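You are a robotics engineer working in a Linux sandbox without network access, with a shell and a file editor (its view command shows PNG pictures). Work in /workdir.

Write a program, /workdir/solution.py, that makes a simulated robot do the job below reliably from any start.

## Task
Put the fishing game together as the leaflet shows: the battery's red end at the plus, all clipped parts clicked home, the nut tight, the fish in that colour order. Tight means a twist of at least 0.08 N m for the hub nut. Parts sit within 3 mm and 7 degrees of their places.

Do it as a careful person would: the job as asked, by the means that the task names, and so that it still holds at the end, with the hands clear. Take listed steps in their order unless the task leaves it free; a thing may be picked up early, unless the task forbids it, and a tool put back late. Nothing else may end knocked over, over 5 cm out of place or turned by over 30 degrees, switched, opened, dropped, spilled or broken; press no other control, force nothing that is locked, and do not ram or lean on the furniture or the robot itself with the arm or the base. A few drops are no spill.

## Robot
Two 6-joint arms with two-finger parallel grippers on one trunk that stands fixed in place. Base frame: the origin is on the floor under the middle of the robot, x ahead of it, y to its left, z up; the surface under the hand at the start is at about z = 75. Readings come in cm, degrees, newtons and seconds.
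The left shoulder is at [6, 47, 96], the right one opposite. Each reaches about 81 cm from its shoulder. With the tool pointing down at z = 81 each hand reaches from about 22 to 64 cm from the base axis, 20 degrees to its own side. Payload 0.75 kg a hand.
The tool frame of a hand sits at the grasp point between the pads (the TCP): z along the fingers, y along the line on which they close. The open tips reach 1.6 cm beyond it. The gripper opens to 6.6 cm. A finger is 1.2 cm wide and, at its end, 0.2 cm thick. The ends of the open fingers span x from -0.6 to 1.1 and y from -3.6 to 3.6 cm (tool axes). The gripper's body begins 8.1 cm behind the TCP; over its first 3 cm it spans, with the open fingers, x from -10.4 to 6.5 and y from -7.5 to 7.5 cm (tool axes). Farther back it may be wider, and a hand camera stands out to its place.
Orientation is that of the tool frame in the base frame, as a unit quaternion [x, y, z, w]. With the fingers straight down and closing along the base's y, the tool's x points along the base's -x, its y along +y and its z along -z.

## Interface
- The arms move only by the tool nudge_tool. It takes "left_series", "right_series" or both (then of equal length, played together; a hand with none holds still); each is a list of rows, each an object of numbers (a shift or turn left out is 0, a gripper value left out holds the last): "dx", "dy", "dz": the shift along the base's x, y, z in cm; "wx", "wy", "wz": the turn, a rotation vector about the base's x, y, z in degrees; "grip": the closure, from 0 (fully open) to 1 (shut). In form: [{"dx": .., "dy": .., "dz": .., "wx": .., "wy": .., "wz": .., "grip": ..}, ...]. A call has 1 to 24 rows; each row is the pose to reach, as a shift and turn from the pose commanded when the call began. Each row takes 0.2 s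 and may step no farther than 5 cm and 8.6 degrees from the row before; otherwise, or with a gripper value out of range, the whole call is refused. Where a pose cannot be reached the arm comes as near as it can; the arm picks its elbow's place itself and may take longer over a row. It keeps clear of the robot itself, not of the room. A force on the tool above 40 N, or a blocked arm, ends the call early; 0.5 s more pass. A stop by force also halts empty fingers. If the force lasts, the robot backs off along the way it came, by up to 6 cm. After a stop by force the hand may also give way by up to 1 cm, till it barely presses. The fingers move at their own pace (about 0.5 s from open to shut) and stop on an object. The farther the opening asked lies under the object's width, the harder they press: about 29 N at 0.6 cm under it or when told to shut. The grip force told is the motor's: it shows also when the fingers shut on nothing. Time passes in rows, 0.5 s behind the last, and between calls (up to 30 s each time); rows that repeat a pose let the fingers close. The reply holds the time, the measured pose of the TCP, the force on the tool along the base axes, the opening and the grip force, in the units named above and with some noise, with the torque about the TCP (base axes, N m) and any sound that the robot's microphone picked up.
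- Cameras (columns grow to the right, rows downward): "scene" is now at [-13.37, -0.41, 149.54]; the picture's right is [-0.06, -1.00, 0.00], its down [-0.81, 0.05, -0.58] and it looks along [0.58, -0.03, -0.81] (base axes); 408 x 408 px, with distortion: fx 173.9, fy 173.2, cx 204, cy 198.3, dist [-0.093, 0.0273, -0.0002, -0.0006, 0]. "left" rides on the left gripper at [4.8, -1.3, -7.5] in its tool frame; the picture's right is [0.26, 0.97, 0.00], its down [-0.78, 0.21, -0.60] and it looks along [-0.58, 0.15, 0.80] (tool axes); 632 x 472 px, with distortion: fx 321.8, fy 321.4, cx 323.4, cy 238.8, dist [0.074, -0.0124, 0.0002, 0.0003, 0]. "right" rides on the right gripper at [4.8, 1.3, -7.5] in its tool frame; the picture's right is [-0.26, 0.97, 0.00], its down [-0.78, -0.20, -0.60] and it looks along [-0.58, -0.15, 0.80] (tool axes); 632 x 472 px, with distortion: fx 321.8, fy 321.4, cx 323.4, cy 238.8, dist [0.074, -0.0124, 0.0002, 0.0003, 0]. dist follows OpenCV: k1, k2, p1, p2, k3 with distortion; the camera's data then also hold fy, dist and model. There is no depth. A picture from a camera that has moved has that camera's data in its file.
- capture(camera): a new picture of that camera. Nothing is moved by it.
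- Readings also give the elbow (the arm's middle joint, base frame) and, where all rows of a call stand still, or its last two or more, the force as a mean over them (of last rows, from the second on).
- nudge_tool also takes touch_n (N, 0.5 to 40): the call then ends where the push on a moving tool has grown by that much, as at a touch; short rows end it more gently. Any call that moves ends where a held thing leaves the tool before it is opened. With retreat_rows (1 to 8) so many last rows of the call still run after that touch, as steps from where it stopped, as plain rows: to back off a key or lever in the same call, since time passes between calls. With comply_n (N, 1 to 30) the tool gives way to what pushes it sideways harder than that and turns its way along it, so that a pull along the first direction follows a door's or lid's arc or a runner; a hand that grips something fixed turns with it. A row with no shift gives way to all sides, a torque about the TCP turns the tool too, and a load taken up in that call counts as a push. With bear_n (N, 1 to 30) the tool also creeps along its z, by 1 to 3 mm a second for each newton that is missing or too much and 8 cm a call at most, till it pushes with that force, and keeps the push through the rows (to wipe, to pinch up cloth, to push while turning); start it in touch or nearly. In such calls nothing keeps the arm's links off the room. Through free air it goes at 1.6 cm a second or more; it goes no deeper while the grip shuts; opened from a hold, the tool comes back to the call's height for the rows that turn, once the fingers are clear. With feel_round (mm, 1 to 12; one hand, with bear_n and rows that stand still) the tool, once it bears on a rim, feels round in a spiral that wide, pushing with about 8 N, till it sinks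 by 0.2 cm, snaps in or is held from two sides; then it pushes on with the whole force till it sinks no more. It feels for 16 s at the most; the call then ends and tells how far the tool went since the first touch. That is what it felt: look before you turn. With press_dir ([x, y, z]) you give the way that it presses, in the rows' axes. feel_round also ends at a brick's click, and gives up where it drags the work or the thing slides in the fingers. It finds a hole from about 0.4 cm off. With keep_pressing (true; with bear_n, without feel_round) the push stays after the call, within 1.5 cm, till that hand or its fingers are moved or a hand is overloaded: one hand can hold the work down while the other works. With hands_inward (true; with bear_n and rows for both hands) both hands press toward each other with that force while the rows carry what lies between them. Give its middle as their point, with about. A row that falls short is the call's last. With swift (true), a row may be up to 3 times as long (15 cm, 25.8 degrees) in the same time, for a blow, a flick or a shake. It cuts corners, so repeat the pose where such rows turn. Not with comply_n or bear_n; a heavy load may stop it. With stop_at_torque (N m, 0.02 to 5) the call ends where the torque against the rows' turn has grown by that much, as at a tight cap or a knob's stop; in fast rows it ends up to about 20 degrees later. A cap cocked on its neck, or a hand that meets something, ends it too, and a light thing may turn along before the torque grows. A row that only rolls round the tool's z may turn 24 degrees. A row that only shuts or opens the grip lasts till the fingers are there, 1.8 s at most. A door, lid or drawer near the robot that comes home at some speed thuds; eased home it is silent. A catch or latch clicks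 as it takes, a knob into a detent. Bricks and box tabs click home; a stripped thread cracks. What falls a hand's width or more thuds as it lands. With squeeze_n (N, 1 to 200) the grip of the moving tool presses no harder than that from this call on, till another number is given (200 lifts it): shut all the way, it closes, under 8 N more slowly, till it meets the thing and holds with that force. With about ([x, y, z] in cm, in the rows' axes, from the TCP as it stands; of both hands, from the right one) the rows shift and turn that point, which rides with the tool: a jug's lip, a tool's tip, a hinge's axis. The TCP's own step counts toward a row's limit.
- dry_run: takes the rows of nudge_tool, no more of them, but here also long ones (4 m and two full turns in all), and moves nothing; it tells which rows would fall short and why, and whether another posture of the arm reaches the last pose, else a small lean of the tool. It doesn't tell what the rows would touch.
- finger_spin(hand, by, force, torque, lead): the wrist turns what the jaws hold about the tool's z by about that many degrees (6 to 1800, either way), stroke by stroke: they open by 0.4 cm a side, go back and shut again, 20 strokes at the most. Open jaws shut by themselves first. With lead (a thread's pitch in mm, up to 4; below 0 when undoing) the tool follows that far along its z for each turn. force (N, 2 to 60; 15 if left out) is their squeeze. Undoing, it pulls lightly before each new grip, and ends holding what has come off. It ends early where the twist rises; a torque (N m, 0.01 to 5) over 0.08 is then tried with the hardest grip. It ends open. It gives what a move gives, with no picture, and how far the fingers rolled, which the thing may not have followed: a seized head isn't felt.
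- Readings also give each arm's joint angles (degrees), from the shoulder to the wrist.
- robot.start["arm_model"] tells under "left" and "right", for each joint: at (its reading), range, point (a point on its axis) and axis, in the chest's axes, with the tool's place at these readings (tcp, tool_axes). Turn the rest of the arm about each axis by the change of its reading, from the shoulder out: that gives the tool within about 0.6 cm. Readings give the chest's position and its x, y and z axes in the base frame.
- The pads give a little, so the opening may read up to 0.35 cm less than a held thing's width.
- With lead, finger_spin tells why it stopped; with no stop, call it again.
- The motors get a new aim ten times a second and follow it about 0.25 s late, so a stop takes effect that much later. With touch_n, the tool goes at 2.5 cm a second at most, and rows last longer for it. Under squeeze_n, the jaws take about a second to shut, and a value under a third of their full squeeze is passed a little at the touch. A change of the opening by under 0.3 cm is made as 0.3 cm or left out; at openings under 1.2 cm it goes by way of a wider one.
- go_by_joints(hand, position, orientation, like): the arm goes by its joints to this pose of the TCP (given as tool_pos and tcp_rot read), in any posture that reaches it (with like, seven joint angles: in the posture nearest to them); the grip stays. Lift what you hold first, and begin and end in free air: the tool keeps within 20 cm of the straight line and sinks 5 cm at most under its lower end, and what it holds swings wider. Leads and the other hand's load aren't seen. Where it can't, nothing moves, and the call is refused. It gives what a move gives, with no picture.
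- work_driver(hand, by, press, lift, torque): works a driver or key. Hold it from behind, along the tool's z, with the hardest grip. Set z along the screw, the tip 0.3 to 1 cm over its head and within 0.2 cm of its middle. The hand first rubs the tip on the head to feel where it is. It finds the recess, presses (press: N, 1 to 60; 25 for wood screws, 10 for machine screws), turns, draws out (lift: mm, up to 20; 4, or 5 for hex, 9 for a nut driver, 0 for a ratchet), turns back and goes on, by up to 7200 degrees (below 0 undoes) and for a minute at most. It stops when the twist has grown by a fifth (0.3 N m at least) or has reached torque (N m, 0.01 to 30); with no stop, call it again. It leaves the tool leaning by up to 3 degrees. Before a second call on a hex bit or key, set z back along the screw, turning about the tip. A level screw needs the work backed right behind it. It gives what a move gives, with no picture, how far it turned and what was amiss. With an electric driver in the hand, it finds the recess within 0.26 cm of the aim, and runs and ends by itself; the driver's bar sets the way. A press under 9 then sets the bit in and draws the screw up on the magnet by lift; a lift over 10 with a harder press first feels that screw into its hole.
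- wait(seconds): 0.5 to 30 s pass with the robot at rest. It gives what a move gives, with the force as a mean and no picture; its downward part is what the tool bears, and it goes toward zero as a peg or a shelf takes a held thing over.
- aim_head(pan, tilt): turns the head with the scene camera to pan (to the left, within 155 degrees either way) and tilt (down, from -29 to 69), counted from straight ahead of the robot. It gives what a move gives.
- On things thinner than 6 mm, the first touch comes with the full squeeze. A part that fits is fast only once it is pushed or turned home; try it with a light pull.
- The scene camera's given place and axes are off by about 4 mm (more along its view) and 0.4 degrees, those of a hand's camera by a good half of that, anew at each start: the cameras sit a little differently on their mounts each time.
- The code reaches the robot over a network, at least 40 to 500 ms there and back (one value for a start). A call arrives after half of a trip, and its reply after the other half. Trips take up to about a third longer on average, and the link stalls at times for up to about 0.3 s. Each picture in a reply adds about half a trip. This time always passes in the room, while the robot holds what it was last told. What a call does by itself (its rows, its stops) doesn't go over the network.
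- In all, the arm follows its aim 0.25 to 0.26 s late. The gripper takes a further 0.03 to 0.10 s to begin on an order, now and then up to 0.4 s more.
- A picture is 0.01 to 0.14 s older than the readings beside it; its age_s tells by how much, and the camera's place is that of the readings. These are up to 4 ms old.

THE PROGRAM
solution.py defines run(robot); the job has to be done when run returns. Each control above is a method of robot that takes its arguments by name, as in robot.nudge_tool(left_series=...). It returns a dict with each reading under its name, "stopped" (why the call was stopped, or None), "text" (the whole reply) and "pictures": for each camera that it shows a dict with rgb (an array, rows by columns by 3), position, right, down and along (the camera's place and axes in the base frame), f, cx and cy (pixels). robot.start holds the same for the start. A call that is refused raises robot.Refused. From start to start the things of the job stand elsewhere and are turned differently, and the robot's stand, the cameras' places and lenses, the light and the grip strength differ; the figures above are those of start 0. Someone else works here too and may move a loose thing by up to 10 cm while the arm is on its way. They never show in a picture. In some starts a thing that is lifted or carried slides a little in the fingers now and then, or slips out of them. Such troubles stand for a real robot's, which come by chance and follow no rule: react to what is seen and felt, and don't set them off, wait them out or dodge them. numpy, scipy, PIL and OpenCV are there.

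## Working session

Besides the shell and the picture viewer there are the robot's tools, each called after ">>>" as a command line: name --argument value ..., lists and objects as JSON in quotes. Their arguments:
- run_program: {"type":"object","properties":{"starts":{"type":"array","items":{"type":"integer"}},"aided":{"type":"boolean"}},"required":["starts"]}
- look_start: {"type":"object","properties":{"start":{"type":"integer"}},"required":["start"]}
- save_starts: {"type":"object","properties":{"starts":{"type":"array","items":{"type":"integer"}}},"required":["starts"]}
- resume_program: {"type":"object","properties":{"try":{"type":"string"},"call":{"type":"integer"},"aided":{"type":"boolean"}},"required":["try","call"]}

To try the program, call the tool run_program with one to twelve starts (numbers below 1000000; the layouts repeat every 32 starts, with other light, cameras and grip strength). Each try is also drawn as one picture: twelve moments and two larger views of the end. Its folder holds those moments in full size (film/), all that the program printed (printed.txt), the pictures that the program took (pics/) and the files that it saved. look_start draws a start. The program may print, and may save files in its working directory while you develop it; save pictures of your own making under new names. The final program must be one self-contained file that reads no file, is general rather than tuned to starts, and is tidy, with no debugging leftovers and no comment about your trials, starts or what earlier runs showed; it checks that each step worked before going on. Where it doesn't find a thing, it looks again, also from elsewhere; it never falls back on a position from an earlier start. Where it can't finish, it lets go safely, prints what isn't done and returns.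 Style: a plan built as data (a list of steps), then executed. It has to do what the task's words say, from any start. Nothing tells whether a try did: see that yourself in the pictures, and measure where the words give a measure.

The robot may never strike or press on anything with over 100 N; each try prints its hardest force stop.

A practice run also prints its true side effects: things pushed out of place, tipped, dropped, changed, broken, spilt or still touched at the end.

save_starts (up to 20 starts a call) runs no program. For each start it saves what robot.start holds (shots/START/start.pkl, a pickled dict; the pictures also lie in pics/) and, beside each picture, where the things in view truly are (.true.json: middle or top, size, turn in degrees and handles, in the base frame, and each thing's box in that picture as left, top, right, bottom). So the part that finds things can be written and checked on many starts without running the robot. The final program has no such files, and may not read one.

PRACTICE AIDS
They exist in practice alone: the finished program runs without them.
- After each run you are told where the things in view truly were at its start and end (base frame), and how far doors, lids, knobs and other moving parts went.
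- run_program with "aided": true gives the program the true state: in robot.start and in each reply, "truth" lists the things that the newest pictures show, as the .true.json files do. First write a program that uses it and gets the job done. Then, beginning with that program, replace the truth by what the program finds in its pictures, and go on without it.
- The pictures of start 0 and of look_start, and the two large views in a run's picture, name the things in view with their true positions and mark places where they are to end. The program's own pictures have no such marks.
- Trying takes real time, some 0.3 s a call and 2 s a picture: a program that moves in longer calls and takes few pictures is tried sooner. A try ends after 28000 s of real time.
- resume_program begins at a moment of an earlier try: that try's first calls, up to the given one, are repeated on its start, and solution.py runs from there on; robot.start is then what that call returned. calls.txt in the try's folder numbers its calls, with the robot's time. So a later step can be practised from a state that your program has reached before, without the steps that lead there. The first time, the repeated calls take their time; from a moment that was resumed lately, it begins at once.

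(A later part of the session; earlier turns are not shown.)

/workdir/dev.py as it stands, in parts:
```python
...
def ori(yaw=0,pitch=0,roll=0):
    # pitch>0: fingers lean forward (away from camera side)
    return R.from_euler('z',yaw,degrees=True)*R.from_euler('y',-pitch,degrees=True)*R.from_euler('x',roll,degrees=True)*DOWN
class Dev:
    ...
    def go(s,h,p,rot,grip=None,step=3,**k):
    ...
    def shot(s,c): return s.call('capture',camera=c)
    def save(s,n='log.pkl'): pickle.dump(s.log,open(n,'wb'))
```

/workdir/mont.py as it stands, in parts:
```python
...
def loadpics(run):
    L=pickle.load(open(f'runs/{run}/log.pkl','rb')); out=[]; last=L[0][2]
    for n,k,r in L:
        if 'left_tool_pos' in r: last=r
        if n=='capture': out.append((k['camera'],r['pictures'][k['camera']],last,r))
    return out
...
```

View /workdir/v/a.png

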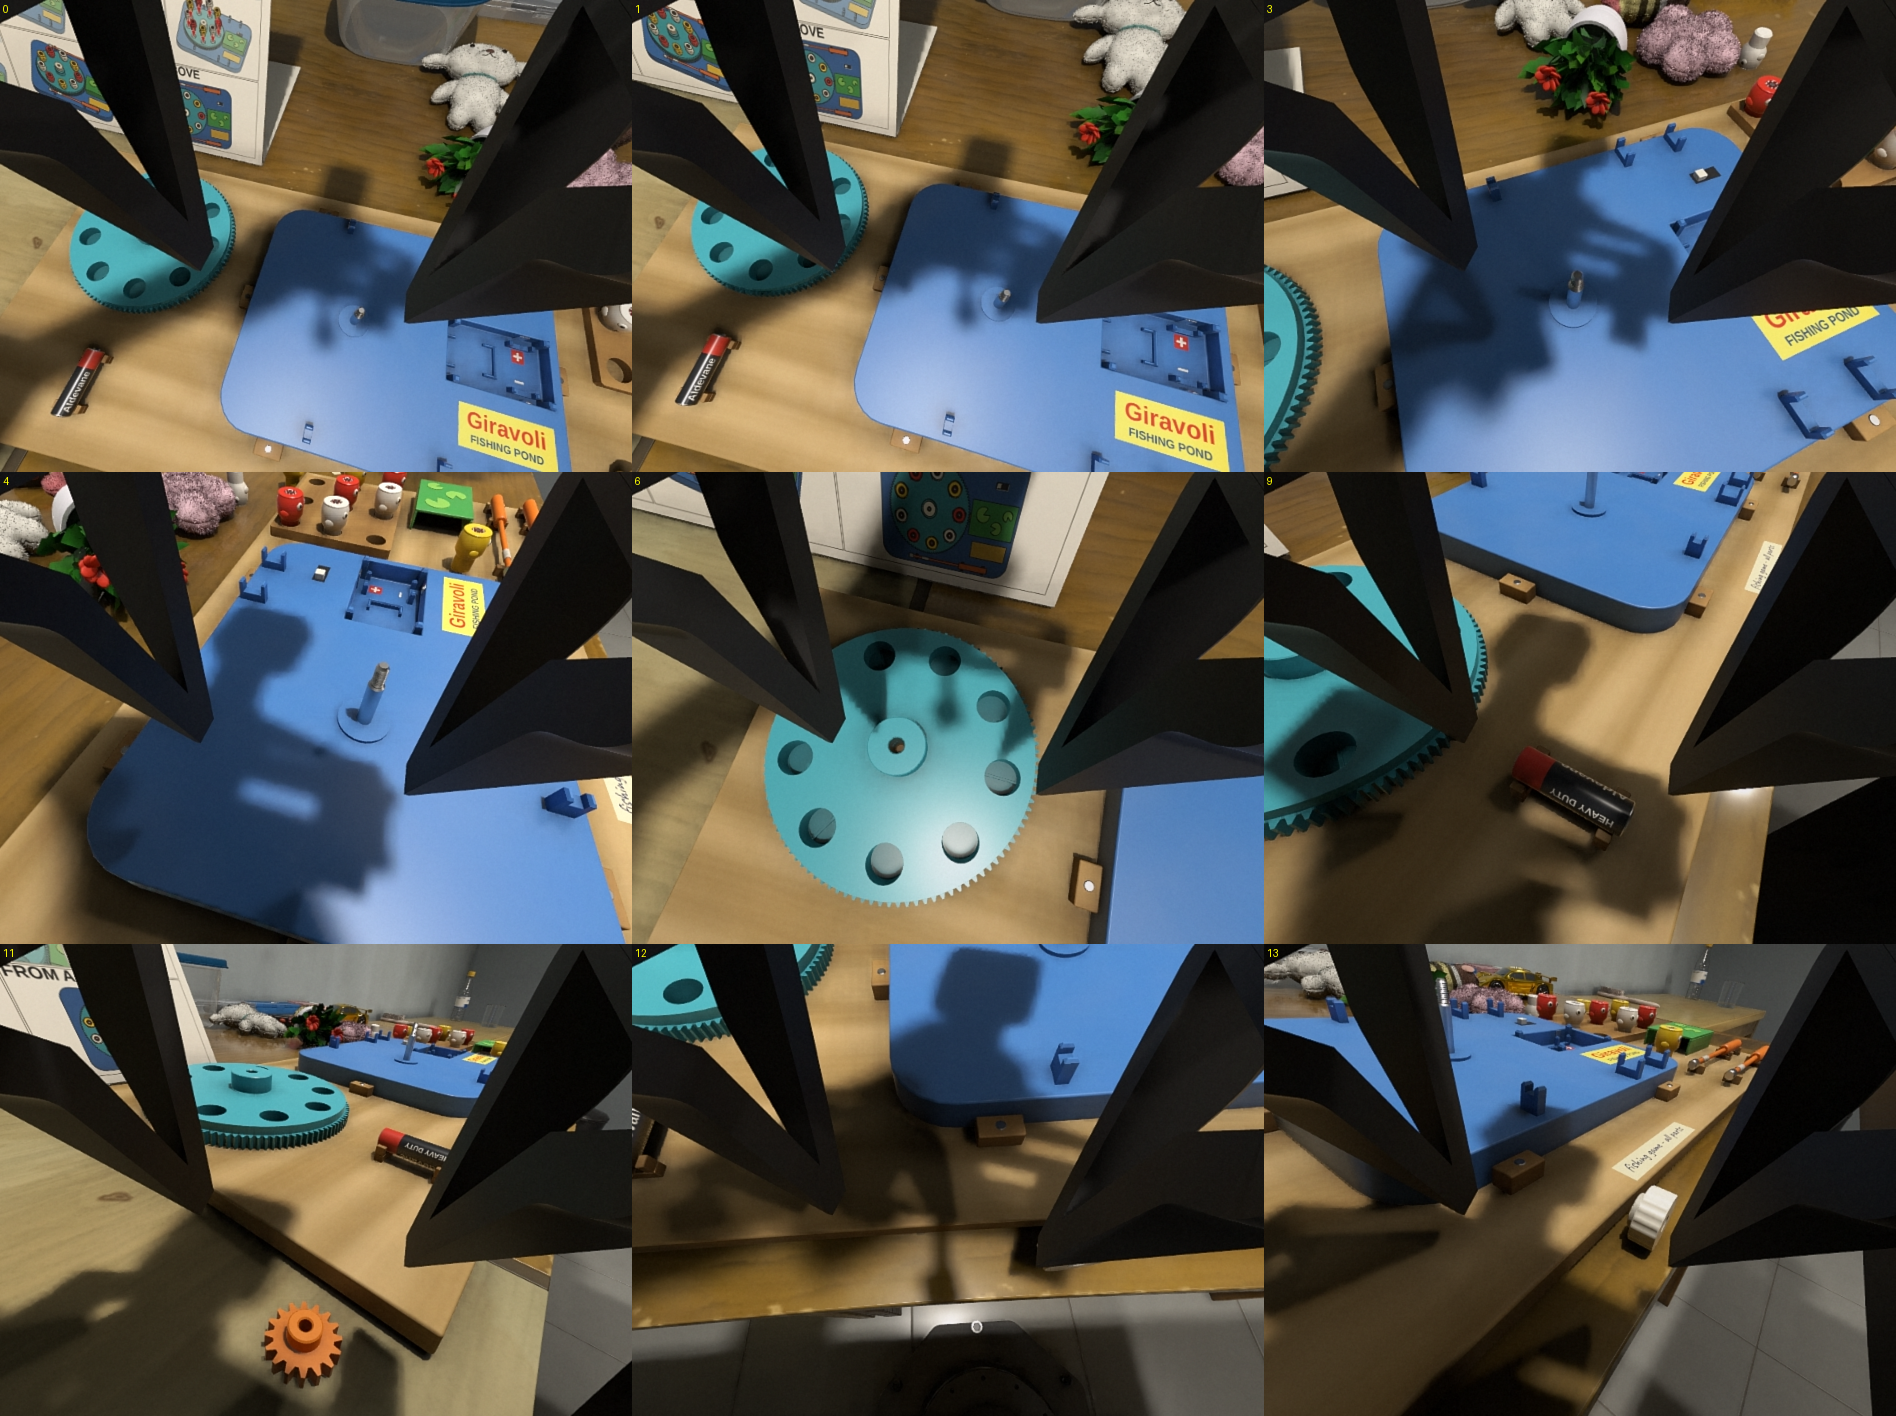

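View /workdir/v/b.png

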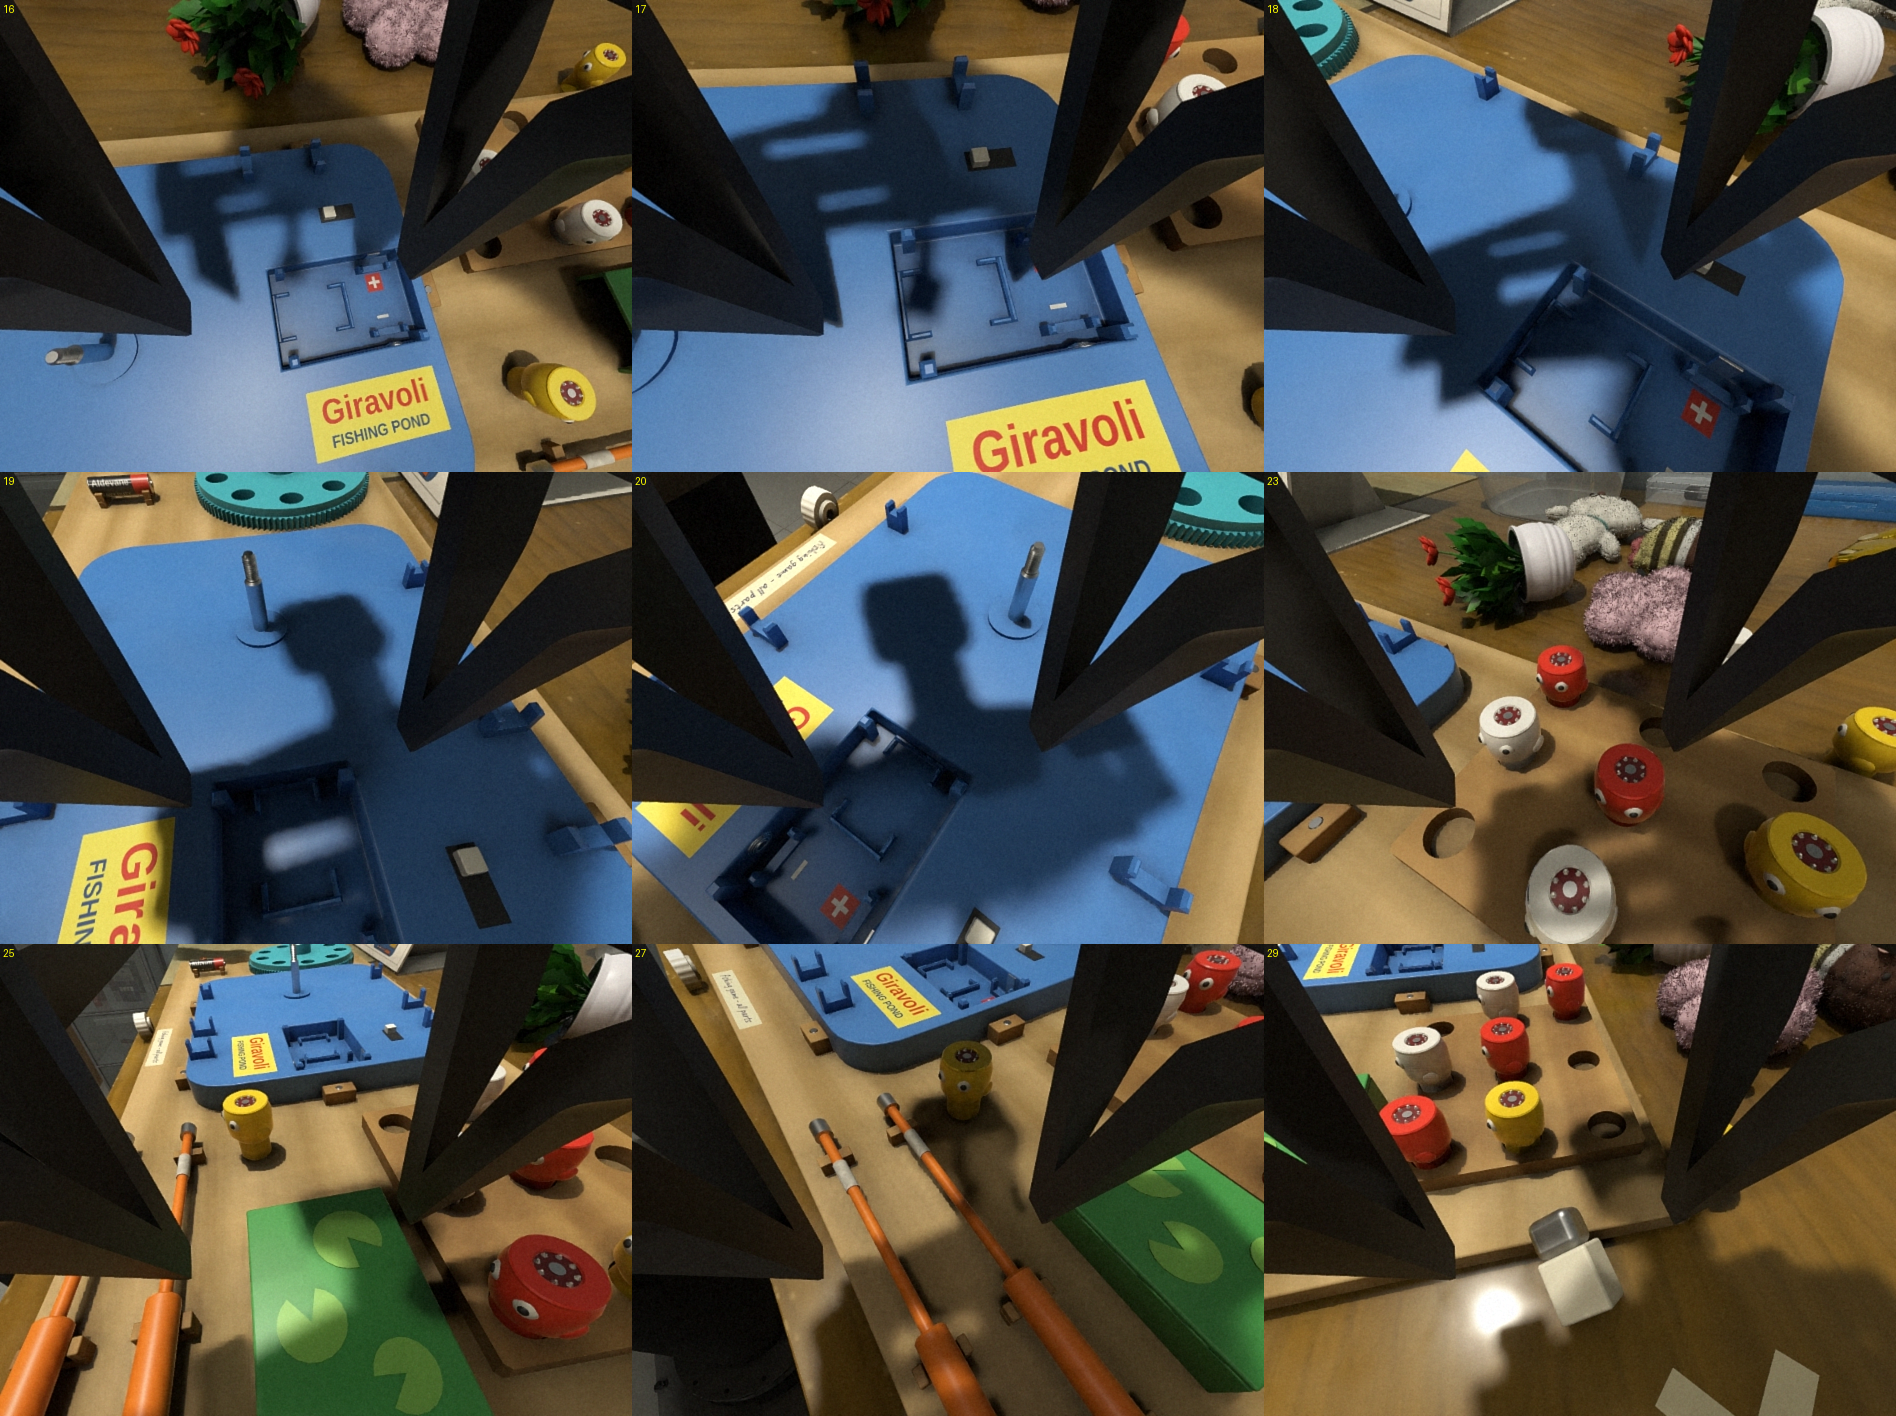

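```bash
cd /workdir; cat > kin.py <<'E'
import numpy as np, cv2
from scipy.spatial.transform import Rotation as R
SIDE={'left':1,'right':-1}
def Rx(a): c,s=np.cos(a),np.sin(a); return np.array([[1,0,0],[0,c,-s],[0,s,c]])
def Ry(a): c,s=np.cos(a),np.sin(a); return np.array([[c,0,s],[0,1,0],[-s,0,c]])
def Rz(a): c,s=np.cos(a),np.sin(a); return np.array([[c,-s,0],[s,c,0],[0,0,1]])
def T(Rm=np.eye(3),p=(0,0,0)):
    M=np.eye(4); M[:3,:3]=Rm; M[:3,3]=p; return M
def inv(M): return T(M[:3,:3].T,-M[:3,:3].T@M[:3,3])
def expm(v): return T(cv2.Rodrigues(np.asarray(v[3:6],float))[0],v[:3])
def logm(M): return np.r_[M[:3,3],R.from_matrix(M[:3,:3]).as_rotvec()]
G=np.array([6,47,96,5.955,30,30,20.0])
def fk(h,q,g=G,full=False):
    s=SIDE[h]; p=np.array([g[0],s*g[1],g[2]]); P=[];A=[]
    M=Rz(-s*q[0]); P.append(p);A.append(np.array([0,0,-s*1.]))
    P.append(p);A.append(M[:,1]); M=M@Ry(q[1]); p=p+M@[g[3],0,g[4]]
    P.append(p);A.append(M[:,1]); M=M@Ry(q[2]-np.pi/2); p=p+M[:,0]*g[5]
    P.append(p);A.append(-s*M[:,0]); M=M@Rx(-s*q[3])
    P.append(p);A.append(M[:,1]); M=M@Ry(q[4])
    P.append(p);A.append(-s*M[:,0]); M=M@Rx(-s*q[5]); p=p+M[:,0]*g[6]
    out=T(M@Ry(np.pi/2),p)
    return (out,np.array(P),np.array(A)) if full else out
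def jac(h,q):
    M,P,A=fk(h,q,full=True); return M,np.vstack([np.cross(A,M[:3,3]-P).T,A.T])
def ik(h,M,q):
    q=np.array(q,float)
    for _ in range(20):
        C,J=jac(h,q); e=np.r_[M[:3,3]-C[:3,3],R.from_matrix(M[:3,:3]@C[:3,:3].T).as_rotvec()]
        q+=np.linalg.solve(J.T@J+1e-6*np.eye(6),J.T@e)
    return q
def joints(r,h): return np.radians(np.delete(r[h+'_joint angles'],2))
def toolT(r,h): return T(R.from_quat(r[h+'_tcp_rot']).as_matrix(),r[h+'_tool_pos'])
def camT(p):
    U,_,V=np.linalg.svd(np.c_[p['right'],p['down'],p['along']]); return T(U@V,p['position'])
def K(p): return np.array([[p['f'],0,p['cx']],[0,p['fy'],p['cy']],[0,0,1]])
def proj(p,C,X):
    Y=(np.atleast_2d(X)-C[:3,3])@C[:3,:3]; x=Y[:,0]/Y[:,2];y=Y[:,1]/Y[:,2]; r2=x*x+y*y; k1,k2,p1,p2,k3=p['dist']
    d=1+r2*(k1+r2*(k2+r2*k3))
    return np.c_[p['f']*(x*d+2*p1*x*y+p2*(r2+2*x*x))+p['cx'],p['fy']*(y*d+p1*(r2+2*y*y)+2*p2*x*y)+p['cy']]
def rays(p,uv):
    n=cv2.undistortPointsIter(np.asarray(uv,float).reshape(-1,1,2),K(p),np.array(p['dist'],float),None,None,(3,20,1e-6)).reshape(-1,2); return np.c_[n,np.ones(len(n))]
E
python3 -c "
from kin import *; from mont import *
from scipy.optimize import least_squares
np.set_printoptions(precision=3,suppress=True,linewidth=160)
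P=loadpics('005_start0')
f=lambda g: np.concatenate([logm(inv(fk(h,joints(r,h),g))@toolT(r,h))*[1,1,1,20,20,20] for h,p,r,_ in P])
print(np.abs(f(G)).reshape(-1,6).max(0))
s=least_squares(f,G); print(s.x, np.abs(s.fun).reshape(-1,6).max(0))
for h in SIDE:
    X=np.array([logm(inv(toolT(r,h))@camT(p)) for hh,p,r,_ in P if hh==h]); print(h,X.mean(0),X.std(0))
for s in range(8):
    d=pickle.load(open(f'shots/{s}/start.pkl','rb'))
    for h in SIDE:
        p=d['pictures'][h]; print(s,h,logm(inv(toolT(d,h))@camT(p)),p['f'],p['fy'],p['cx'],p['cy'],p['dist'],p['rgb'].shape, d['arm_model'][h]['point'][1])
print(P[3][3]['truth'].keys() if isinstance(P[3][3]['truth'],dict) else P[3][3]['truth'][:2])
print({t['name']:t['size'] for x in P for t in x[3]['truth']})
"
```

```text
[0.067 0.061 0.076 0.04  0.075 0.047]
[ 6.016 46.982 95.985  5.94  30.006 29.994 19.966] [0.065 0.064 0.081 0.04  0.075 0.047]
left [ 4.763 -1.306 -7.487 -0.545 -0.418  1.265] [0.036 0.029 0.055 0.001 0.002 0.002]
right [ 4.798  1.215 -7.541 -0.45  -0.583  1.76 ] [0.056 0.041 0.031 0.002 0.002 0.002]
0 left [ 4.764 -1.293 -7.488 -0.546 -0.419  1.264] 321.8 321.4 323.4 238.8 [ 0.074 -0.012  0.     0.     0.   ] (472, 632, 3) [6.0, 47.0, 0.0]
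0 right [ 4.78   1.184 -7.553 -0.453 -0.583  1.76 ] 321.8 321.4 323.4 238.8 [ 0.074 -0.012  0.     0.     0.   ] (472, 632, 3) [6.0, -47.0, 0.0]
1 left [ 4.753 -1.199 -7.506 -0.545 -0.42   1.264] 321.8 321.4 323.4 238.8 [ 0.074 -0.012  0.     0.     0.   ] (472, 632, 3) [6.0, 47.0, 0.0]
1 right [ 4.765  1.318 -7.527 -0.451 -0.583  1.76 ] 321.8 321.4 323.4 238.8 [ 0.074 -0.012  0.     0.     0.   ] (472, 632, 3) [6.0, -47.0, 0.0]
2 left [ 4.775 -1.203 -7.466 -0.545 -0.418  1.263] 321.8 321.4 323.4 238.8 [ 0.074 -0.012  0.     0.     0.   ] (472, 632, 3) [6.0, 47.0, 0.0]
2 right [ 4.843  1.324 -7.508 -0.45  -0.583  1.76 ] 321.8 321.4 323.4 238.8 [ 0.074 -0.012  0.     0.     0.   ] (472, 632, 3) [6.0, -47.0, 0.0]
3 left [ 4.742 -1.203 -7.482 -0.543 -0.42   1.265] 321.8 321.4 323.4 238.8 [ 0.074 -0.012  0.     0.     0.   ] (472, 632, 3) [6.0, 47.0, 0.0]
3 right [ 4.751  1.334 -7.547 -0.447 -0.584  1.76 ] 321.8 321.4 323.4 238.8 [ 0.074 -0.012  0.     0.     0.   ] (472, 632, 3) [6.0, -47.0, 0.0]
4 left [ 4.745 -1.223 -7.503 -0.541 -0.418  1.266] 321.8 321.4 323.4 238.8 [ 0.074 -0.012  0.     0.     0.   ] (472, 632, 3) [6.0, 47.0, 0.0]
4 right [ 4.775  1.318 -7.525 -0.446 -0.582  1.76 ] 321.8 321.4 323.4 238.8 [ 0.074 -0.012  0.     0.     0.   ] (472, 632, 3) [6.0, -47.0, 0.0]
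5 left [ 4.72  -1.249 -7.499 -0.543 -0.418  1.263] 321.8 321.4 323.4 238.8 [ 0.074 -0.012  0.     0.     0.   ] (472, 632, 3) [6.0, 47.0, 0.0]
5 right [ 4.741  1.303 -7.543 -0.449 -0.582  1.759] 321.8 321.4 323.4 238.8 [ 0.074 -0.012  0.     0.     0.   ] (472, 632, 3) [6.0, -47.0, 0.0]
6 left [ 4.78  -1.214 -7.487 -0.544 -0.42   1.267] 321.8 321.4 323.4 238.8 [ 0.074 -0.012  0.     0.     0.   ] (472, 632, 3) [6.0, 47.0, 0.0]
6 right [ 4.848  1.294 -7.537 -0.449 -0.581  1.762] 321.8 321.4 323.4 238.8 [ 0.074 -0.012  0.     0.     0.   ] (472, 632, 3) [6.0, -47.0, 0.0]
7 left [ 4.76  -1.304 -7.489 -0.544 -0.421  1.264] 321.8 321.4 323.4 238.8 [ 0.074 -0.012  0.     0.     0.   ] (472, 632, 3) [6.0, 47.0, 0.0]
7 right [ 4.744  1.203 -7.534 -0.45  -0.586  1.76 ] 321.8 321.4 323.4 238.8 [ 0.074 -0.012  0.     0.     0.   ] (472, 632, 3) [6.0, -47.0, 0.0]
[{'name': 'pond turntable', 'centre': [45.3, 20.5, 77.8], 'size': [15.8, 15.8, 2.8], 'yaw': -90.0, 'tilt': 0, 'foot_top_z': [76.4, 79.2]}, {'name': 'red fish', 'centre': [47.9, -29.6, 78.1], 'size': [2.6, 2.6, 3.4], 'yaw': -90.0, 'tilt': 0, 'foot_top_z': [76.4, 79.8]}]Traceback (most recent call last):
  File "<string>", line 16, in <module>
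    print({t['name']:t['size'] for x in P for t in x[3]['truth']})
                     ~^^^^^^^^
KeyError: 'size'
```

```bash
cd /workdir; cat >> kin.py <<'E'
LIM=np.radians([[-175,175],[-104,70],[2,178],[-175,175],[-105,126],[-175,175]])
def aik(h,M):
    s=SIDE[h]; w=M[:3,3]-20*M[:3,2]-[6,47*s,96]; az=np.arctan2(w[1],w[0]); r=np.hypot(w[0],w[1]); d=np.hypot(r,w[2]); a=np.hypot(5.955,30); b=30
    if d>=a+b-1e-6: return None
    el=np.arctan2(w[2],r)+np.arccos((a*a+d*d-b*b)/(2*a*d)); bend=np.pi-np.arccos((a*a+b*b-d*d)/(2*a*b))
    q2=np.pi/2-el-np.arctan2(5.955,30); q3=bend-el+np.pi/2-q2
    W=(Rz(az)@Ry(q2+q3-np.pi/2)).T@M[:3,:3]@Ry(-np.pi/2)
    q5=np.arccos(np.clip(W[0,0],-1,1)); q4=np.arctan2(W[1,0],-W[2,0]); q6=np.arctan2(W[0,1],W[0,2])
    return np.array([-s*az,q2,q3,-s*q4,q5,-s*q6])
E
cat > solution.py <<'E'
import sys,os,time
sys.path.insert(0,'/workdir')
import numpy as np
from kin import *
from dev import Dev,ori
def run(robot):
    D=Dev(robot); t=time.time(); rng=np.random.default_rng(int(abs(robot.start['left_tool_pos'][0])*100))
    o=np.array([t['centre'] for t in robot.start['truth'] if t['name']=='pond turntable'][0])-[45.3,20.5,77.8]
    for h in ('left','right'):
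        s=SIDE[h]; other='right' if s>0 else 'left'
        D.go(other,(25,-45*s,102),ori(0))
        x=np.array([38+o[0],5*s,96,-30*s,0,0.]); n=0
        lo=np.array([28,-25 if s>0 else -42,87,-120,-30,-20]); hi=np.array([52,32 if s>0 else 25,104,120,35,20])
        while n<75:
            y=x+rng.normal(0,1,6)*[4,6,4,22,12,8]
            if (y<lo).any() or (y>hi).any(): continue
            M=T(ori(*y[3:]).as_matrix(),y[:3]); q=aik(h,M)
            if q is None or (q<LIM[:,0]+.25).any() or (q>LIM[:,1]-.2).any() or q[4]<.5 or abs(q[3])>1: continue
            c=M@[4.8,0,-7.5,1]; a=M[:3,:3]@[-.58,0,.8]
            if a[2]>-.55: continue
            g=c[:3]+a*(77-c[2])/a[2]
            if not(33<g[0]-o[0]<60 and (-22<g[1]-o[1]<28 if s>0 else -35<g[1]-o[1]<5)): continue
            x=y; D.go(h,y[:3],ori(*y[3:])); D.shot(h); n+=1
    D.save(); print(time.time()-t)
E
python3 -c "
from kin import *
for h in SIDE:
    q=np.array([.5,.3,1.2,.3,1.,-.7]); print(aik(h,fk(h,q)))"
```

```text
[ 0.5  0.3  1.2  0.3  1.  -0.7]
[ 0.5  0.3  1.2  0.3  1.  -0.7]
```

>>> run_program --starts '[0,10,12]' --aided true

```text
start 0: the program ran to its end; ended at 237 s after 302 calls; force stops 0; side effects: none; picture: runs/006_start0/film.png
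truly, at the start (base frame, cm): pond turntable middle [45.3, 20.5, 77.8], turned -90.0 degrees; red fish middle [47.9, -29.6, 78.1], turned -90.0 degrees; yellow fish middle [35.1, -23.4, 78.1], turned -68.0 degrees; white fish middle [61.1, -31.3, 76.7], turned -10.0 degrees; red fish middle [43.5, -35.2, 78.1], turned -90.0 degrees; yellow fish middle [47.9, -35.2, 78.1], turned -90.0 degrees; white fish middle [43.5, -29.6, 78.1], turned -90.0 degrees; red fish middle [52.3, -24.0, 78.1], turned -90.0 degrees; yellow fish middle [56.2, -38.1, 76.7], turned 159.0 degrees; white fish middle [47.9, -24.0, 78.1], turned -90.0 degrees; game battery middle [31.3, 20.0, 77.6], turned -90.0 degrees; geared motor middle [49.4, -41.7, 76.7], turned 105.0 degrees; drive cog middle [29.7, 33.1, 75.6], turned 120.0 degrees; motor housing middle [37.5, -34.0, 77.4], turned -90.0 degrees; fishing rod middle [31.3, -30.0, 77.5], turned -90.0 degrees; fishing rod middle [27.7, -30.0, 77.5], turned -90.0 degrees
truly, at the end (base frame, cm): pond turntable middle [45.3, 20.5, 77.8], turned -90.0 degrees; red fish middle [47.9, -29.6, 78.1], turned -90.0 degrees; yellow fish middle [35.1, -23.4, 78.1], turned -68.0 degrees; red fish middle [43.5, -35.2, 78.1], turned -90.0 degrees; yellow fish middle [47.9, -35.2, 78.1], turned -90.0 degrees; white fish middle [43.5, -29.6, 78.1], turned -90.0 degrees; red fish middle [52.3, -24.0, 78.1], turned -90.0 degrees; yellow fish middle [56.2, -38.1, 76.7], turned 159.0 degrees; white fish middle [47.9, -24.0, 78.1], turned -90.0 degrees; game battery middle [31.3, 20.0, 77.6], turned -90.0 degrees; geared motor middle [49.4, -41.7, 76.7], turned 105.0 degrees; motor housing middle [37.5, -34.0, 77.4], turned -90.0 degrees; hub nut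 middle [24.8, 1.2, 76.3], turned -85.0 degrees; fishing rod middle [31.3, -30.0, 77.5], turned -90.0 degrees; fishing rod middle [27.7, -30.0, 77.5], turned -90.0 degrees; game base middle [41.3, -5.0, 79.5], turned -90.0 degrees
247.00942850112915

start 10: the program ran to its end; ended at 301 s after 302 calls; force stops 0; side effects: none; picture: runs/006_start10/film.png
truly, at the start (base frame, cm): pond turntable middle [40.3, 20.5, 77.8], turned -90.0 degrees; red fish middle [42.9, -29.6, 78.1], turned -90.0 degrees; yellow fish middle [38.5, -24.0, 78.1], turned -90.0 degrees; white fish middle [47.3, -29.6, 78.1], turned -90.0 degrees; red fish middle [38.5, -35.2, 78.1], turned -90.0 degrees; yellow fish middle [42.9, -35.2, 78.1], turned -90.0 degrees; white fish middle [38.5, -29.6, 78.1], turned -90.0 degrees; red fish middle [47.3, -24.0, 78.1], turned -90.0 degrees; yellow fish middle [55.8, -37.2, 76.7], turned 167.0 degrees; white fish middle [42.9, -24.0, 78.1], turned -90.0 degrees; game battery middle [26.3, 20.0, 77.6], turned -90.0 degrees; geared motor middle [43.5, -43.8, 76.3], turned 178.0 degrees; drive cog middle [22.6, 27.7, 77.0], turned -131.0 degrees; motor housing middle [32.5, -34.0, 77.4], turned -90.0 degrees; hub nut middle [28.6, 12.6, 77.1], turned -124.0 degrees; fishing rod middle [26.3, -30.0, 77.5], turned -90.0 degrees
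truly, at the end (base frame, cm): pond turntable middle [40.3, 20.5, 77.8], turned -90.0 degrees; red fish middle [42.9, -29.6, 78.1], turned -90.0 degrees; yellow fish middle [38.5, -24.0, 78.1], turned -90.0 degrees; white fish middle [47.3, -29.6, 78.1], turned -90.0 degrees; red fish middle [38.5, -35.2, 78.1], turned -90.0 degrees; yellow fish middle [42.9, -35.2, 78.1], turned -90.0 degrees; white fish middle [38.5, -29.6, 78.1], turned -90.0 degrees; red fish middle [47.3, -24.0, 78.1], turned -90.0 degrees; yellow fish middle [55.8, -37.2, 76.7], turned 167.0 degrees; white fish middle [42.9, -24.0, 78.1], turned -90.0 degrees; game battery middle [26.3, 20.0, 77.6], turned -90.0 degrees; geared motor middle [43.5, -43.8, 76.3], turned 178.0 degrees; drive cog middle [22.6, 27.7, 77.0], turned -131.0 degrees; motor housing middle [32.5, -34.0, 77.4], turned -90.0 degrees; hub nut middle [28.6, 12.6, 77.1], turned -124.0 degrees; fishing rod middle [26.3, -30.0, 77.5], turned -90.0 degrees
282.9248843193054

start 12: the program ran to its end; ended at 265 s after 302 calls; force stops 0; side effects: none; picture: runs/006_start12/film.png
truly, at the start (base frame, cm): pond turntable middle [45.3, 20.5, 77.8], turned -90.0 degrees; red fish middle [47.9, -29.6, 78.1], turned -90.0 degrees; yellow fish middle [43.5, -24.0, 78.1], turned -90.0 degrees; white fish middle [52.3, -29.6, 78.1], turned -90.0 degrees; red fish middle [43.5, -35.2, 78.1], turned -90.0 degrees; yellow fish middle [47.9, -35.2, 78.1], turned -90.0 degrees; white fish middle [43.5, -29.6, 78.1], turned -90.0 degrees; red fish middle [52.3, -24.0, 78.1], turned -90.0 degrees; yellow fish middle [56.7, -38.3, 76.7], turned -134.0 degrees; white fish middle [47.9, -24.0, 78.1], turned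 -90.0 degrees; game battery middle [31.3, 20.0, 77.6], turned -90.0 degrees; geared motor middle [37.7, -24.0, 77.7], turned -90.0 degrees; drive cog middle [38.7, 32.4, 75.6], turned 168.0 degrees; motor housing middle [37.5, -34.0, 77.4], turned -90.0 degrees; hub nut middle [25.0, 18.1, 76.2], turned -24.0 degrees; fishing rod middle [31.3, -30.0, 77.5], turned -90.0 degrees
truly, at the end (base frame, cm): pond turntable middle [45.3, 20.5, 77.8], turned -90.0 degrees; red fish middle [47.9, -29.6, 78.1], turned -90.0 degrees; yellow fish middle [43.5, -24.0, 78.1], turned -90.0 degrees; white fish middle [52.3, -29.6, 78.1], turned -90.0 degrees; red fish middle [43.5, -35.2, 78.1], turned -90.0 degrees; yellow fish middle [47.9, -35.2, 78.1], turned -90.0 degrees; white fish middle [43.5, -29.6, 78.1], turned -90.0 degrees; red fish middle [52.3, -24.0, 78.1], turned -90.0 degrees; yellow fish middle [56.7, -38.3, 76.7], turned -134.0 degrees; white fish middle [47.9, -24.0, 78.1], turned -90.0 degrees; game battery middle [31.3, 20.0, 77.6], turned -90.0 degrees; geared motor middle [37.7, -24.0, 77.7], turned -90.0 degrees; drive cog middle [38.7, 32.4, 75.6], turned 168.0 degrees; motor housing middle [37.5, -34.0, 77.4], turned -90.0 degrees; hub nut middle [25.0, 18.1, 76.2], turned -24.0 degrees; fishing rod middle [31.3, -30.0, 77.5], turned -90.0 degrees
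255.80262684822083
```

```bash
cd /workdir; ls runs
```

```text
002_start1
003_start0
005_start0
006_start0
006_start10
006_start12
```

```bash
cd /workdir; cat > ba.py <<'E'
import sys,pickle,numpy as np,cv2
from kin import *; from mont import loadpics
import scipy.sparse as sp
from scipy.sparse.csgraph import connected_components
run=sys.argv[1]
P=loadpics(run); n=len(P)
mask={}
for h in SIDE:
    g=np.percentile(np.array([p['rgb'].max(2) for hh,p,_,_ in P if hh==h]),80,axis=0)
    m=(g<75).astype(np.uint8); m=cv2.morphologyEx(m,cv2.MORPH_OPEN,np.ones((5,5))); mask[h]=255-255*cv2.dilate(m,np.ones((15,15)))
cv2.imwrite('v/mask.png',np.hstack(list(mask.values())))
sift=cv2.SIFT_create(1500,contrastThreshold=0.012,enable_precise_upscale=True)
F=[]
for h,p,r,_ in P:
    g=cv2.cvtColor(p['rgb'],cv2.COLOR_RGB2GRAY); g=(255*(g/255.)**.6).astype(np.uint8)
    k,d=sift.detectAndCompute(g,mask[h]); keep=[i for i,a in enumerate(k) if a.size<9]
    uv=np.array([k[i].pt for i in keep]); d=d[keep]; d=np.sqrt(d/d.sum(1,keepdims=True))
    F.append((uv,rays(p,uv),d))
C=np.array([camT(p) for _,p,_,_ in P])
off=np.cumsum([0]+[len(f[0]) for f in F]); E=[]
look=np.array([c[:3,3]+c[:3,2]*(77-c[2,3])/c[2,2] for c in C])
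for i in range(n):
    sc=np.linalg.norm(look-look[i],axis=1)+.5*np.linalg.norm(C[:,:3,3]-C[i,:3,3],axis=1)+20*np.linalg.norm(C[:,:3,2]-C[i,:3,2],axis=1)
    same=np.array([x[0]==P[i][0] for x in P]); o=np.argsort(sc)
    for j in list(o[same[o]][1:14])+list(o[~same[o]][:5]):
        S=F[i][2]@F[j][2].T; a=S.argmax(1); b=S.argmax(0); s2=np.partition(S,-2,axis=1)[:,-2:]
        ok=np.where((b[a]==np.arange(len(a)))&(np.sqrt(2-2*s2[:,1].clip(0,1))<.8*np.sqrt(2-2*s2[:,0].clip(0,1))))[0]
        if len(ok)<15: continue
        Em,inl=cv2.findEssentialMat(F[i][1][ok,:2],F[j][1][a[ok],:2],np.eye(3),cv2.USAC_ACCURATE,.999,1/322)
        if inl is None or inl.sum()<14: continue
        ok=ok[inl.ravel()>0]; E+=list(zip(off[i]+ok,off[j]+a[ok]))
E=np.array(E); nc,lab=connected_components(sp.coo_matrix((np.ones(len(E)),(E[:,0],E[:,1])),(off[-1],)*2),directed=False)
cam=np.repeat(np.arange(n),np.diff(off)); ray=np.vstack([f[1] for f in F])
key=lab*n+cam; u,first,cnt=np.unique(key,return_index=True,return_counts=True); sel=first
tl=np.bincount(lab[sel],minlength=nc); sel=sel[tl[lab[sel]]>=4]
_,pt=np.unique(lab[sel],return_inverse=True); cam=cam[sel]; ray=ray[sel]; m=pt.max()+1
print('tracks',m,'obs',len(pt))
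d=np.einsum('nij,nj->ni',C[cam,:3,:3],ray); t=(77.5-C[cam,2,3])/np.minimum(d[:,2],-.3); Xo=C[cam,:3,3]+d*t[:,None]
X=np.array([np.bincount(pt,Xo[:,k])/np.bincount(pt) for k in range(3)]).T
C0=C.copy(); X0=X.copy()
def skew(v):
    z=np.zeros(len(v)); return np.stack([np.c_[z,-v[:,2],v[:,1]],np.c_[v[:,2],z,-v[:,0]],np.c_[-v[:,1],v[:,0],z]],1)
for it,s in enumerate([30,20,15,10,6,4,3,2,1.5,1,1]+[.7]*14):
    Y=np.einsum('nji,nj->ni',C[cam,:3,:3],X[pt]-C[cam,:3,3]); z=np.maximum(Y[:,2],2); e=(Y[:,:2]/z[:,None]-ray[:,:2])*322
    r=np.linalg.norm(e,axis=1); w=1/(1+(r/s)**2)*(Y[:,2]>2)
    Dp=np.zeros((len(z),2,3)); Dp[:,0,0]=Dp[:,1,1]=322/z; Dp[:,:,2]=-322*Y[:,:2]/z[:,None]**2
    Jc=np.concatenate([-Dp,Dp@skew(Y)],2)*w[:,None,None]; Jp=Dp@C[cam,:3,:3].transpose(0,2,1)*w[:,None,None]; e=e*w[:,None]
    U=np.zeros((n,6,6));V=np.zeros((m,3,3));gc=np.zeros((n,6));gp=np.zeros((m,3))
    np.add.at(U,cam,Jc.transpose(0,2,1)@Jc);np.add.at(V,pt,Jp.transpose(0,2,1)@Jp);np.add.at(gc,cam,np.einsum('nij,ni->nj',Jc,e));np.add.at(gp,pt,np.einsum('nij,ni->nj',Jp,e))
    pw=np.array([.1]*3+[10]*3); Uraw=U.copy(); U+=np.diag(pw); gc+=pw*np.array([logm(inv(a)@b) for a,b in zip(C0,C)]); V+=np.eye(3)*(.3 if it<10 else .01)
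    W=Jc.transpose(0,2,1)@Jp
    Ws=sp.coo_matrix((W.ravel(),((cam[:,None,None]*6+np.arange(6)[:,None]+0*np.arange(3)).ravel(),(pt[:,None,None]*3+np.arange(3)+0*np.arange(6)[:,None]).ravel())),(6*n,3*m)).tocsr()
    Vi=sp.block_diag(list(np.linalg.inv(V)),format='csr'); S=sp.block_diag(list(U)).toarray()-(Ws@Vi@Ws.T).toarray()
    dc=-np.linalg.solve(S,gc.ravel()-Ws@(Vi@gp.ravel())); dp=-(Vi@(gp.ravel()+Ws.T@dc))
    C=np.array([c@expm(v) for c,v in zip(C,dc.reshape(-1,6))]); X+=dp.reshape(-1,3)
print('median err',np.median(r),'inl',(r<1.5).mean(),'min obs',np.sort(np.bincount(cam[r<1.5],minlength=n))[:12])
pickle.dump(dict(C=C,C0=C0,X=X,cam=cam,pt=pt,ray=ray,r=r,U=Uraw,hand=[x[0] for x in P],read=[{k:v for k,v in x[2].items() if k not in('pictures','truth')} for x in P]),open(f'runs/{run}/ba.pkl','wb'))
E
export OMP_NUM_THREADS=1 OPENBLAS_NUM_THREADS=1; time (python3 ba.py 006_start0 & python3 ba.py 006_start10; wait; python3 ba.py 006_start12)
```

```text
tracks 3297 obs 28661
median err 0.3428014296413737 inl 0.7894351208959911 min obs [ 0  0  6  6  6 13 14 15 19 27 35 37]
tracks 3265 obs 29287
median err 0.35900048096507586 inl 0.794038310513197 min obs [ 0  5 10 12 16 18 24 30 31 47 47 50]
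tracks 3635 obs 32358
median err 0.4081305049600773 inl 0.7701032202237469 min obs [24 37 37 40 42 45 51 51 55 66 67 67]
real	2m41.669s
user	3m43.298s
sys	0m4.981s
```

```bash
cd /workdir; cat > fitk.py <<'E'
import sys,pickle
from kin import *
from scipy.optimize import least_squares
np.set_printoptions(precision=2,suppress=True,linewidth=170)
MOUNT={'left':expm([4.76,-1.27,-7.5,-.544,-.419,1.264]),'right':expm([4.78,1.27,-7.53,-.449,-.583,1.76])}
def load(run):
    B=pickle.load(open(f'runs/{run}/ba.pkl','rb')); n=len(B['C']); cnt=np.bincount(B['cam'][B['r']<1.5],minlength=n); D=[]; prev=None
    for i in range(n):
        h=B['hand'][i]; q=ik(h,B['C0'][i]@inv(MOUNT[h]),joints(B['read'][i],h)); dq=q-prev if prev is not None else q*0; prev=q
        if cnt[i]>70: D.append(dict(h=h,q=q,dq=dq,C=B['C'][i],U=B['U'][i],read=B['read'][i]))
    return D
def lever(h,q):
    M,P,A=fk(h,q,full=True); g=np.array([0,0,-1.])
    tq=lambda c,k:np.r_[[A[j]@np.cross(c-P[j],g) if j<=k else 0 for j in range(6)]]
    return np.array([tq(P[2],1),tq(P[4],2),tq(P[4]+10*M[:3,2],5)])/30
if __name__=='__main__':
  for run in sys.argv[1:]:
    D=load(run)
    for d in D: d['L']=lever(d['h'],d['q'])
    for h in SIDE:
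      Dh=[d for d in D if d['h']==h]
      for level in range(3):
        def model(x,d):
            dq=np.radians(x[13:19].copy()); L=d['L']
            if level>=1: dq+=np.radians(np.r_[0,x[19:22]@L[:,1],x[22:24]@L[1:,2],x[24]*L[2,3],x[25]*L[2,4],0])
            if level>=2: dq+=np.radians(x[26:32]*np.tanh(d['dq']/.01))+np.radians(x[32:38]*np.tanh(L.sum(0)/.02))*[0,0,0,1,1,0]
            M=fk(h,d['q']+dq)@MOUNT[h]@expm(x[7:13]*[1,1,1,.01,.01,.01]); W=T(p=[42,0,77])@expm(x[:6]*[1,1,1,.01,.01,.01])@T(p=[-42,0,-77]); M=W@M
            M[:3,3]=(M[:3,3]-[42,0,77])*(1+.01*x[6])+[42,0,77]; return M
        f=lambda x:np.r_[np.concatenate([logm(inv(model(x,d))@d['C'])*[1,1,1,20,20,20] for d in Dh]),x*.01]
        s=least_squares(f,np.zeros(38),loss='soft_l1',f_scale=.05,max_nfev=25)
        e=s.fun[:-38].reshape(-1,6)
        print(run,h,len(Dh),level,'mad',np.median(np.abs(e),0)*[15,15,15,4.3,4.3,4.3])
      x=s.x; print('  W',x[:7],'mount',x[7:13],'\n  off',x[13:19],'sag',x[19:26],'\n  dir',x[26:32],'sgn',x[35:37])
E
time python3 fitk.py 006_start0 006_start10 006_start12
```

```text
006_start0 left 59 0 mad [0.19 0.17 0.16 0.03 0.03 0.03]
006_start0 left 59 1 mad [0.19 0.16 0.15 0.03 0.03 0.04]
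006_start0 left 59 2 mad [0.2  0.18 0.13 0.03 0.03 0.04]
  W [ 0.6   0.73  0.37  0.23 -0.8  -0.29 -0.09] mount [-0.08 -0.13 -0.43  0.07 -0.33  0.27] 
  off [-0.44  0.43  0.32  3.56 -0.99 -0.72] sag [ 0.09 -0.26  0.13  0.1  -0.33 -0.29 -0.29] 
  dir [ 0.   -0.   -0.02 -0.01 -0.02 -0.  ] sgn [-0.    0.02]
006_start0 right 68 0 mad [0.27 0.24 0.28 0.04 0.05 0.05]
006_start0 right 68 1 mad [0.24 0.28 0.25 0.05 0.05 0.05]
006_start0 right 68 2 mad [0.24 0.27 0.25 0.04 0.05 0.05]
  W [ 0.01  0.52  0.   -0.04 -0.63 -0.36 -0.19] mount [-0.26  0.04  0.13 -0.21  0.59 -1.16] 
  off [-0.32  1.01  0.18 -1.33  0.75 -2.47] sag [ 0.87 -1.14  0.28  0.78 -0.64 -0.41  0.35] 
  dir [ 0.   -0.   -0.01 -0.01 -0.   -0.01] sgn [ 0.02 -0.01]
006_start10 left 73 0 mad [0.17 0.28 0.13 0.03 0.03 0.02]
006_start10 left 73 1 mad [0.17 0.28 0.12 0.04 0.03 0.02]
006_start10 left 73 2 mad [0.19 0.27 0.12 0.04 0.03 0.02]
  W [-0.17 -0.66 -0.39 -1.28  0.59  0.6   1.17] mount [ 0.03 -0.1  -0.02 -0.04 -0.45  0.45] 
  off [-0.49 -0.34 -0.25  0.55  0.4  -1.13] sag [ 0.02  0.5  -0.52 -0.91  0.91  0.05 -0.95] 
  dir [-0.   -0.   -0.01 -0.   -0.01 -0.  ] sgn [0.   0.03]
006_start10 right 54 0 mad [0.26 0.2  0.29 0.03 0.06 0.03]
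006_start10 right 54 1 mad [0.23 0.22 0.25 0.03 0.05 0.03]
006_start10 right 54 2 mad [0.23 0.19 0.25 0.03 0.05 0.04]
  W [-0.08 -0.91 -0.42 -1.01  0.42  0.4   0.75] mount [ 0.12  0.2   0.68 -0.05 -0.85  1.12] 
  off [ 0.21 -0.42  0.3   0.46 -0.97  2.76] sag [-0.15  0.08  0.04 -0.94  0.4  -0.37 -0.69] 
  dir [-0.   -0.01 -0.02  0.   -0.01 -0.  ] sgn [ 0.   -0.01]
006_start12 left 66 0 mad [0.22 0.15 0.16 0.03 0.03 0.02]
006_start12 left 66 1 mad [0.19 0.16 0.13 0.03 0.04 0.02]
006_start12 left 66 2 mad [0.2  0.17 0.16 0.03 0.04 0.02]
  W [ 0.17  0.23  0.31  0.45 -1.83  0.42 -1.59] mount [ 0.11 -0.05 -0.24 -0.26 -0.53  1.34] 
  off [-1.04  0.17 -0.22  2.92 -0.26 -2.69] sag [ 0.04  0.15 -0.26 -0.12  0.27 -0.08 -0.1 ] 
  dir [-0.   -0.01 -0.01 -0.01  0.   -0.01] sgn [-0.  0.]
006_start12 right 70 0 mad [0.29 0.18 0.18 0.04 0.04 0.03]
006_start12 right 70 1 mad [0.28 0.16 0.15 0.04 0.04 0.03]
006_start12 right 70 2 mad [0.29 0.18 0.16 0.04 0.04 0.03]
  W [ 0.87 -0.05  0.22  0.9  -2.08  0.25 -1.54] mount [ 0.07 -0.04 -0.64 -0.07  0.21 -0.72] 
  off [-0.32  0.04  0.36  1.41  0.24 -1.25] sag [ 0.2  -0.15 -0.07  0.31 -0.19 -0.01  0.38] 
  dir [ 0. -0.  0. -0.  0.  0.] sgn [-0.   -0.02]
real	1m7.175s
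user	1m20.087s
sys	0m0.057s
```

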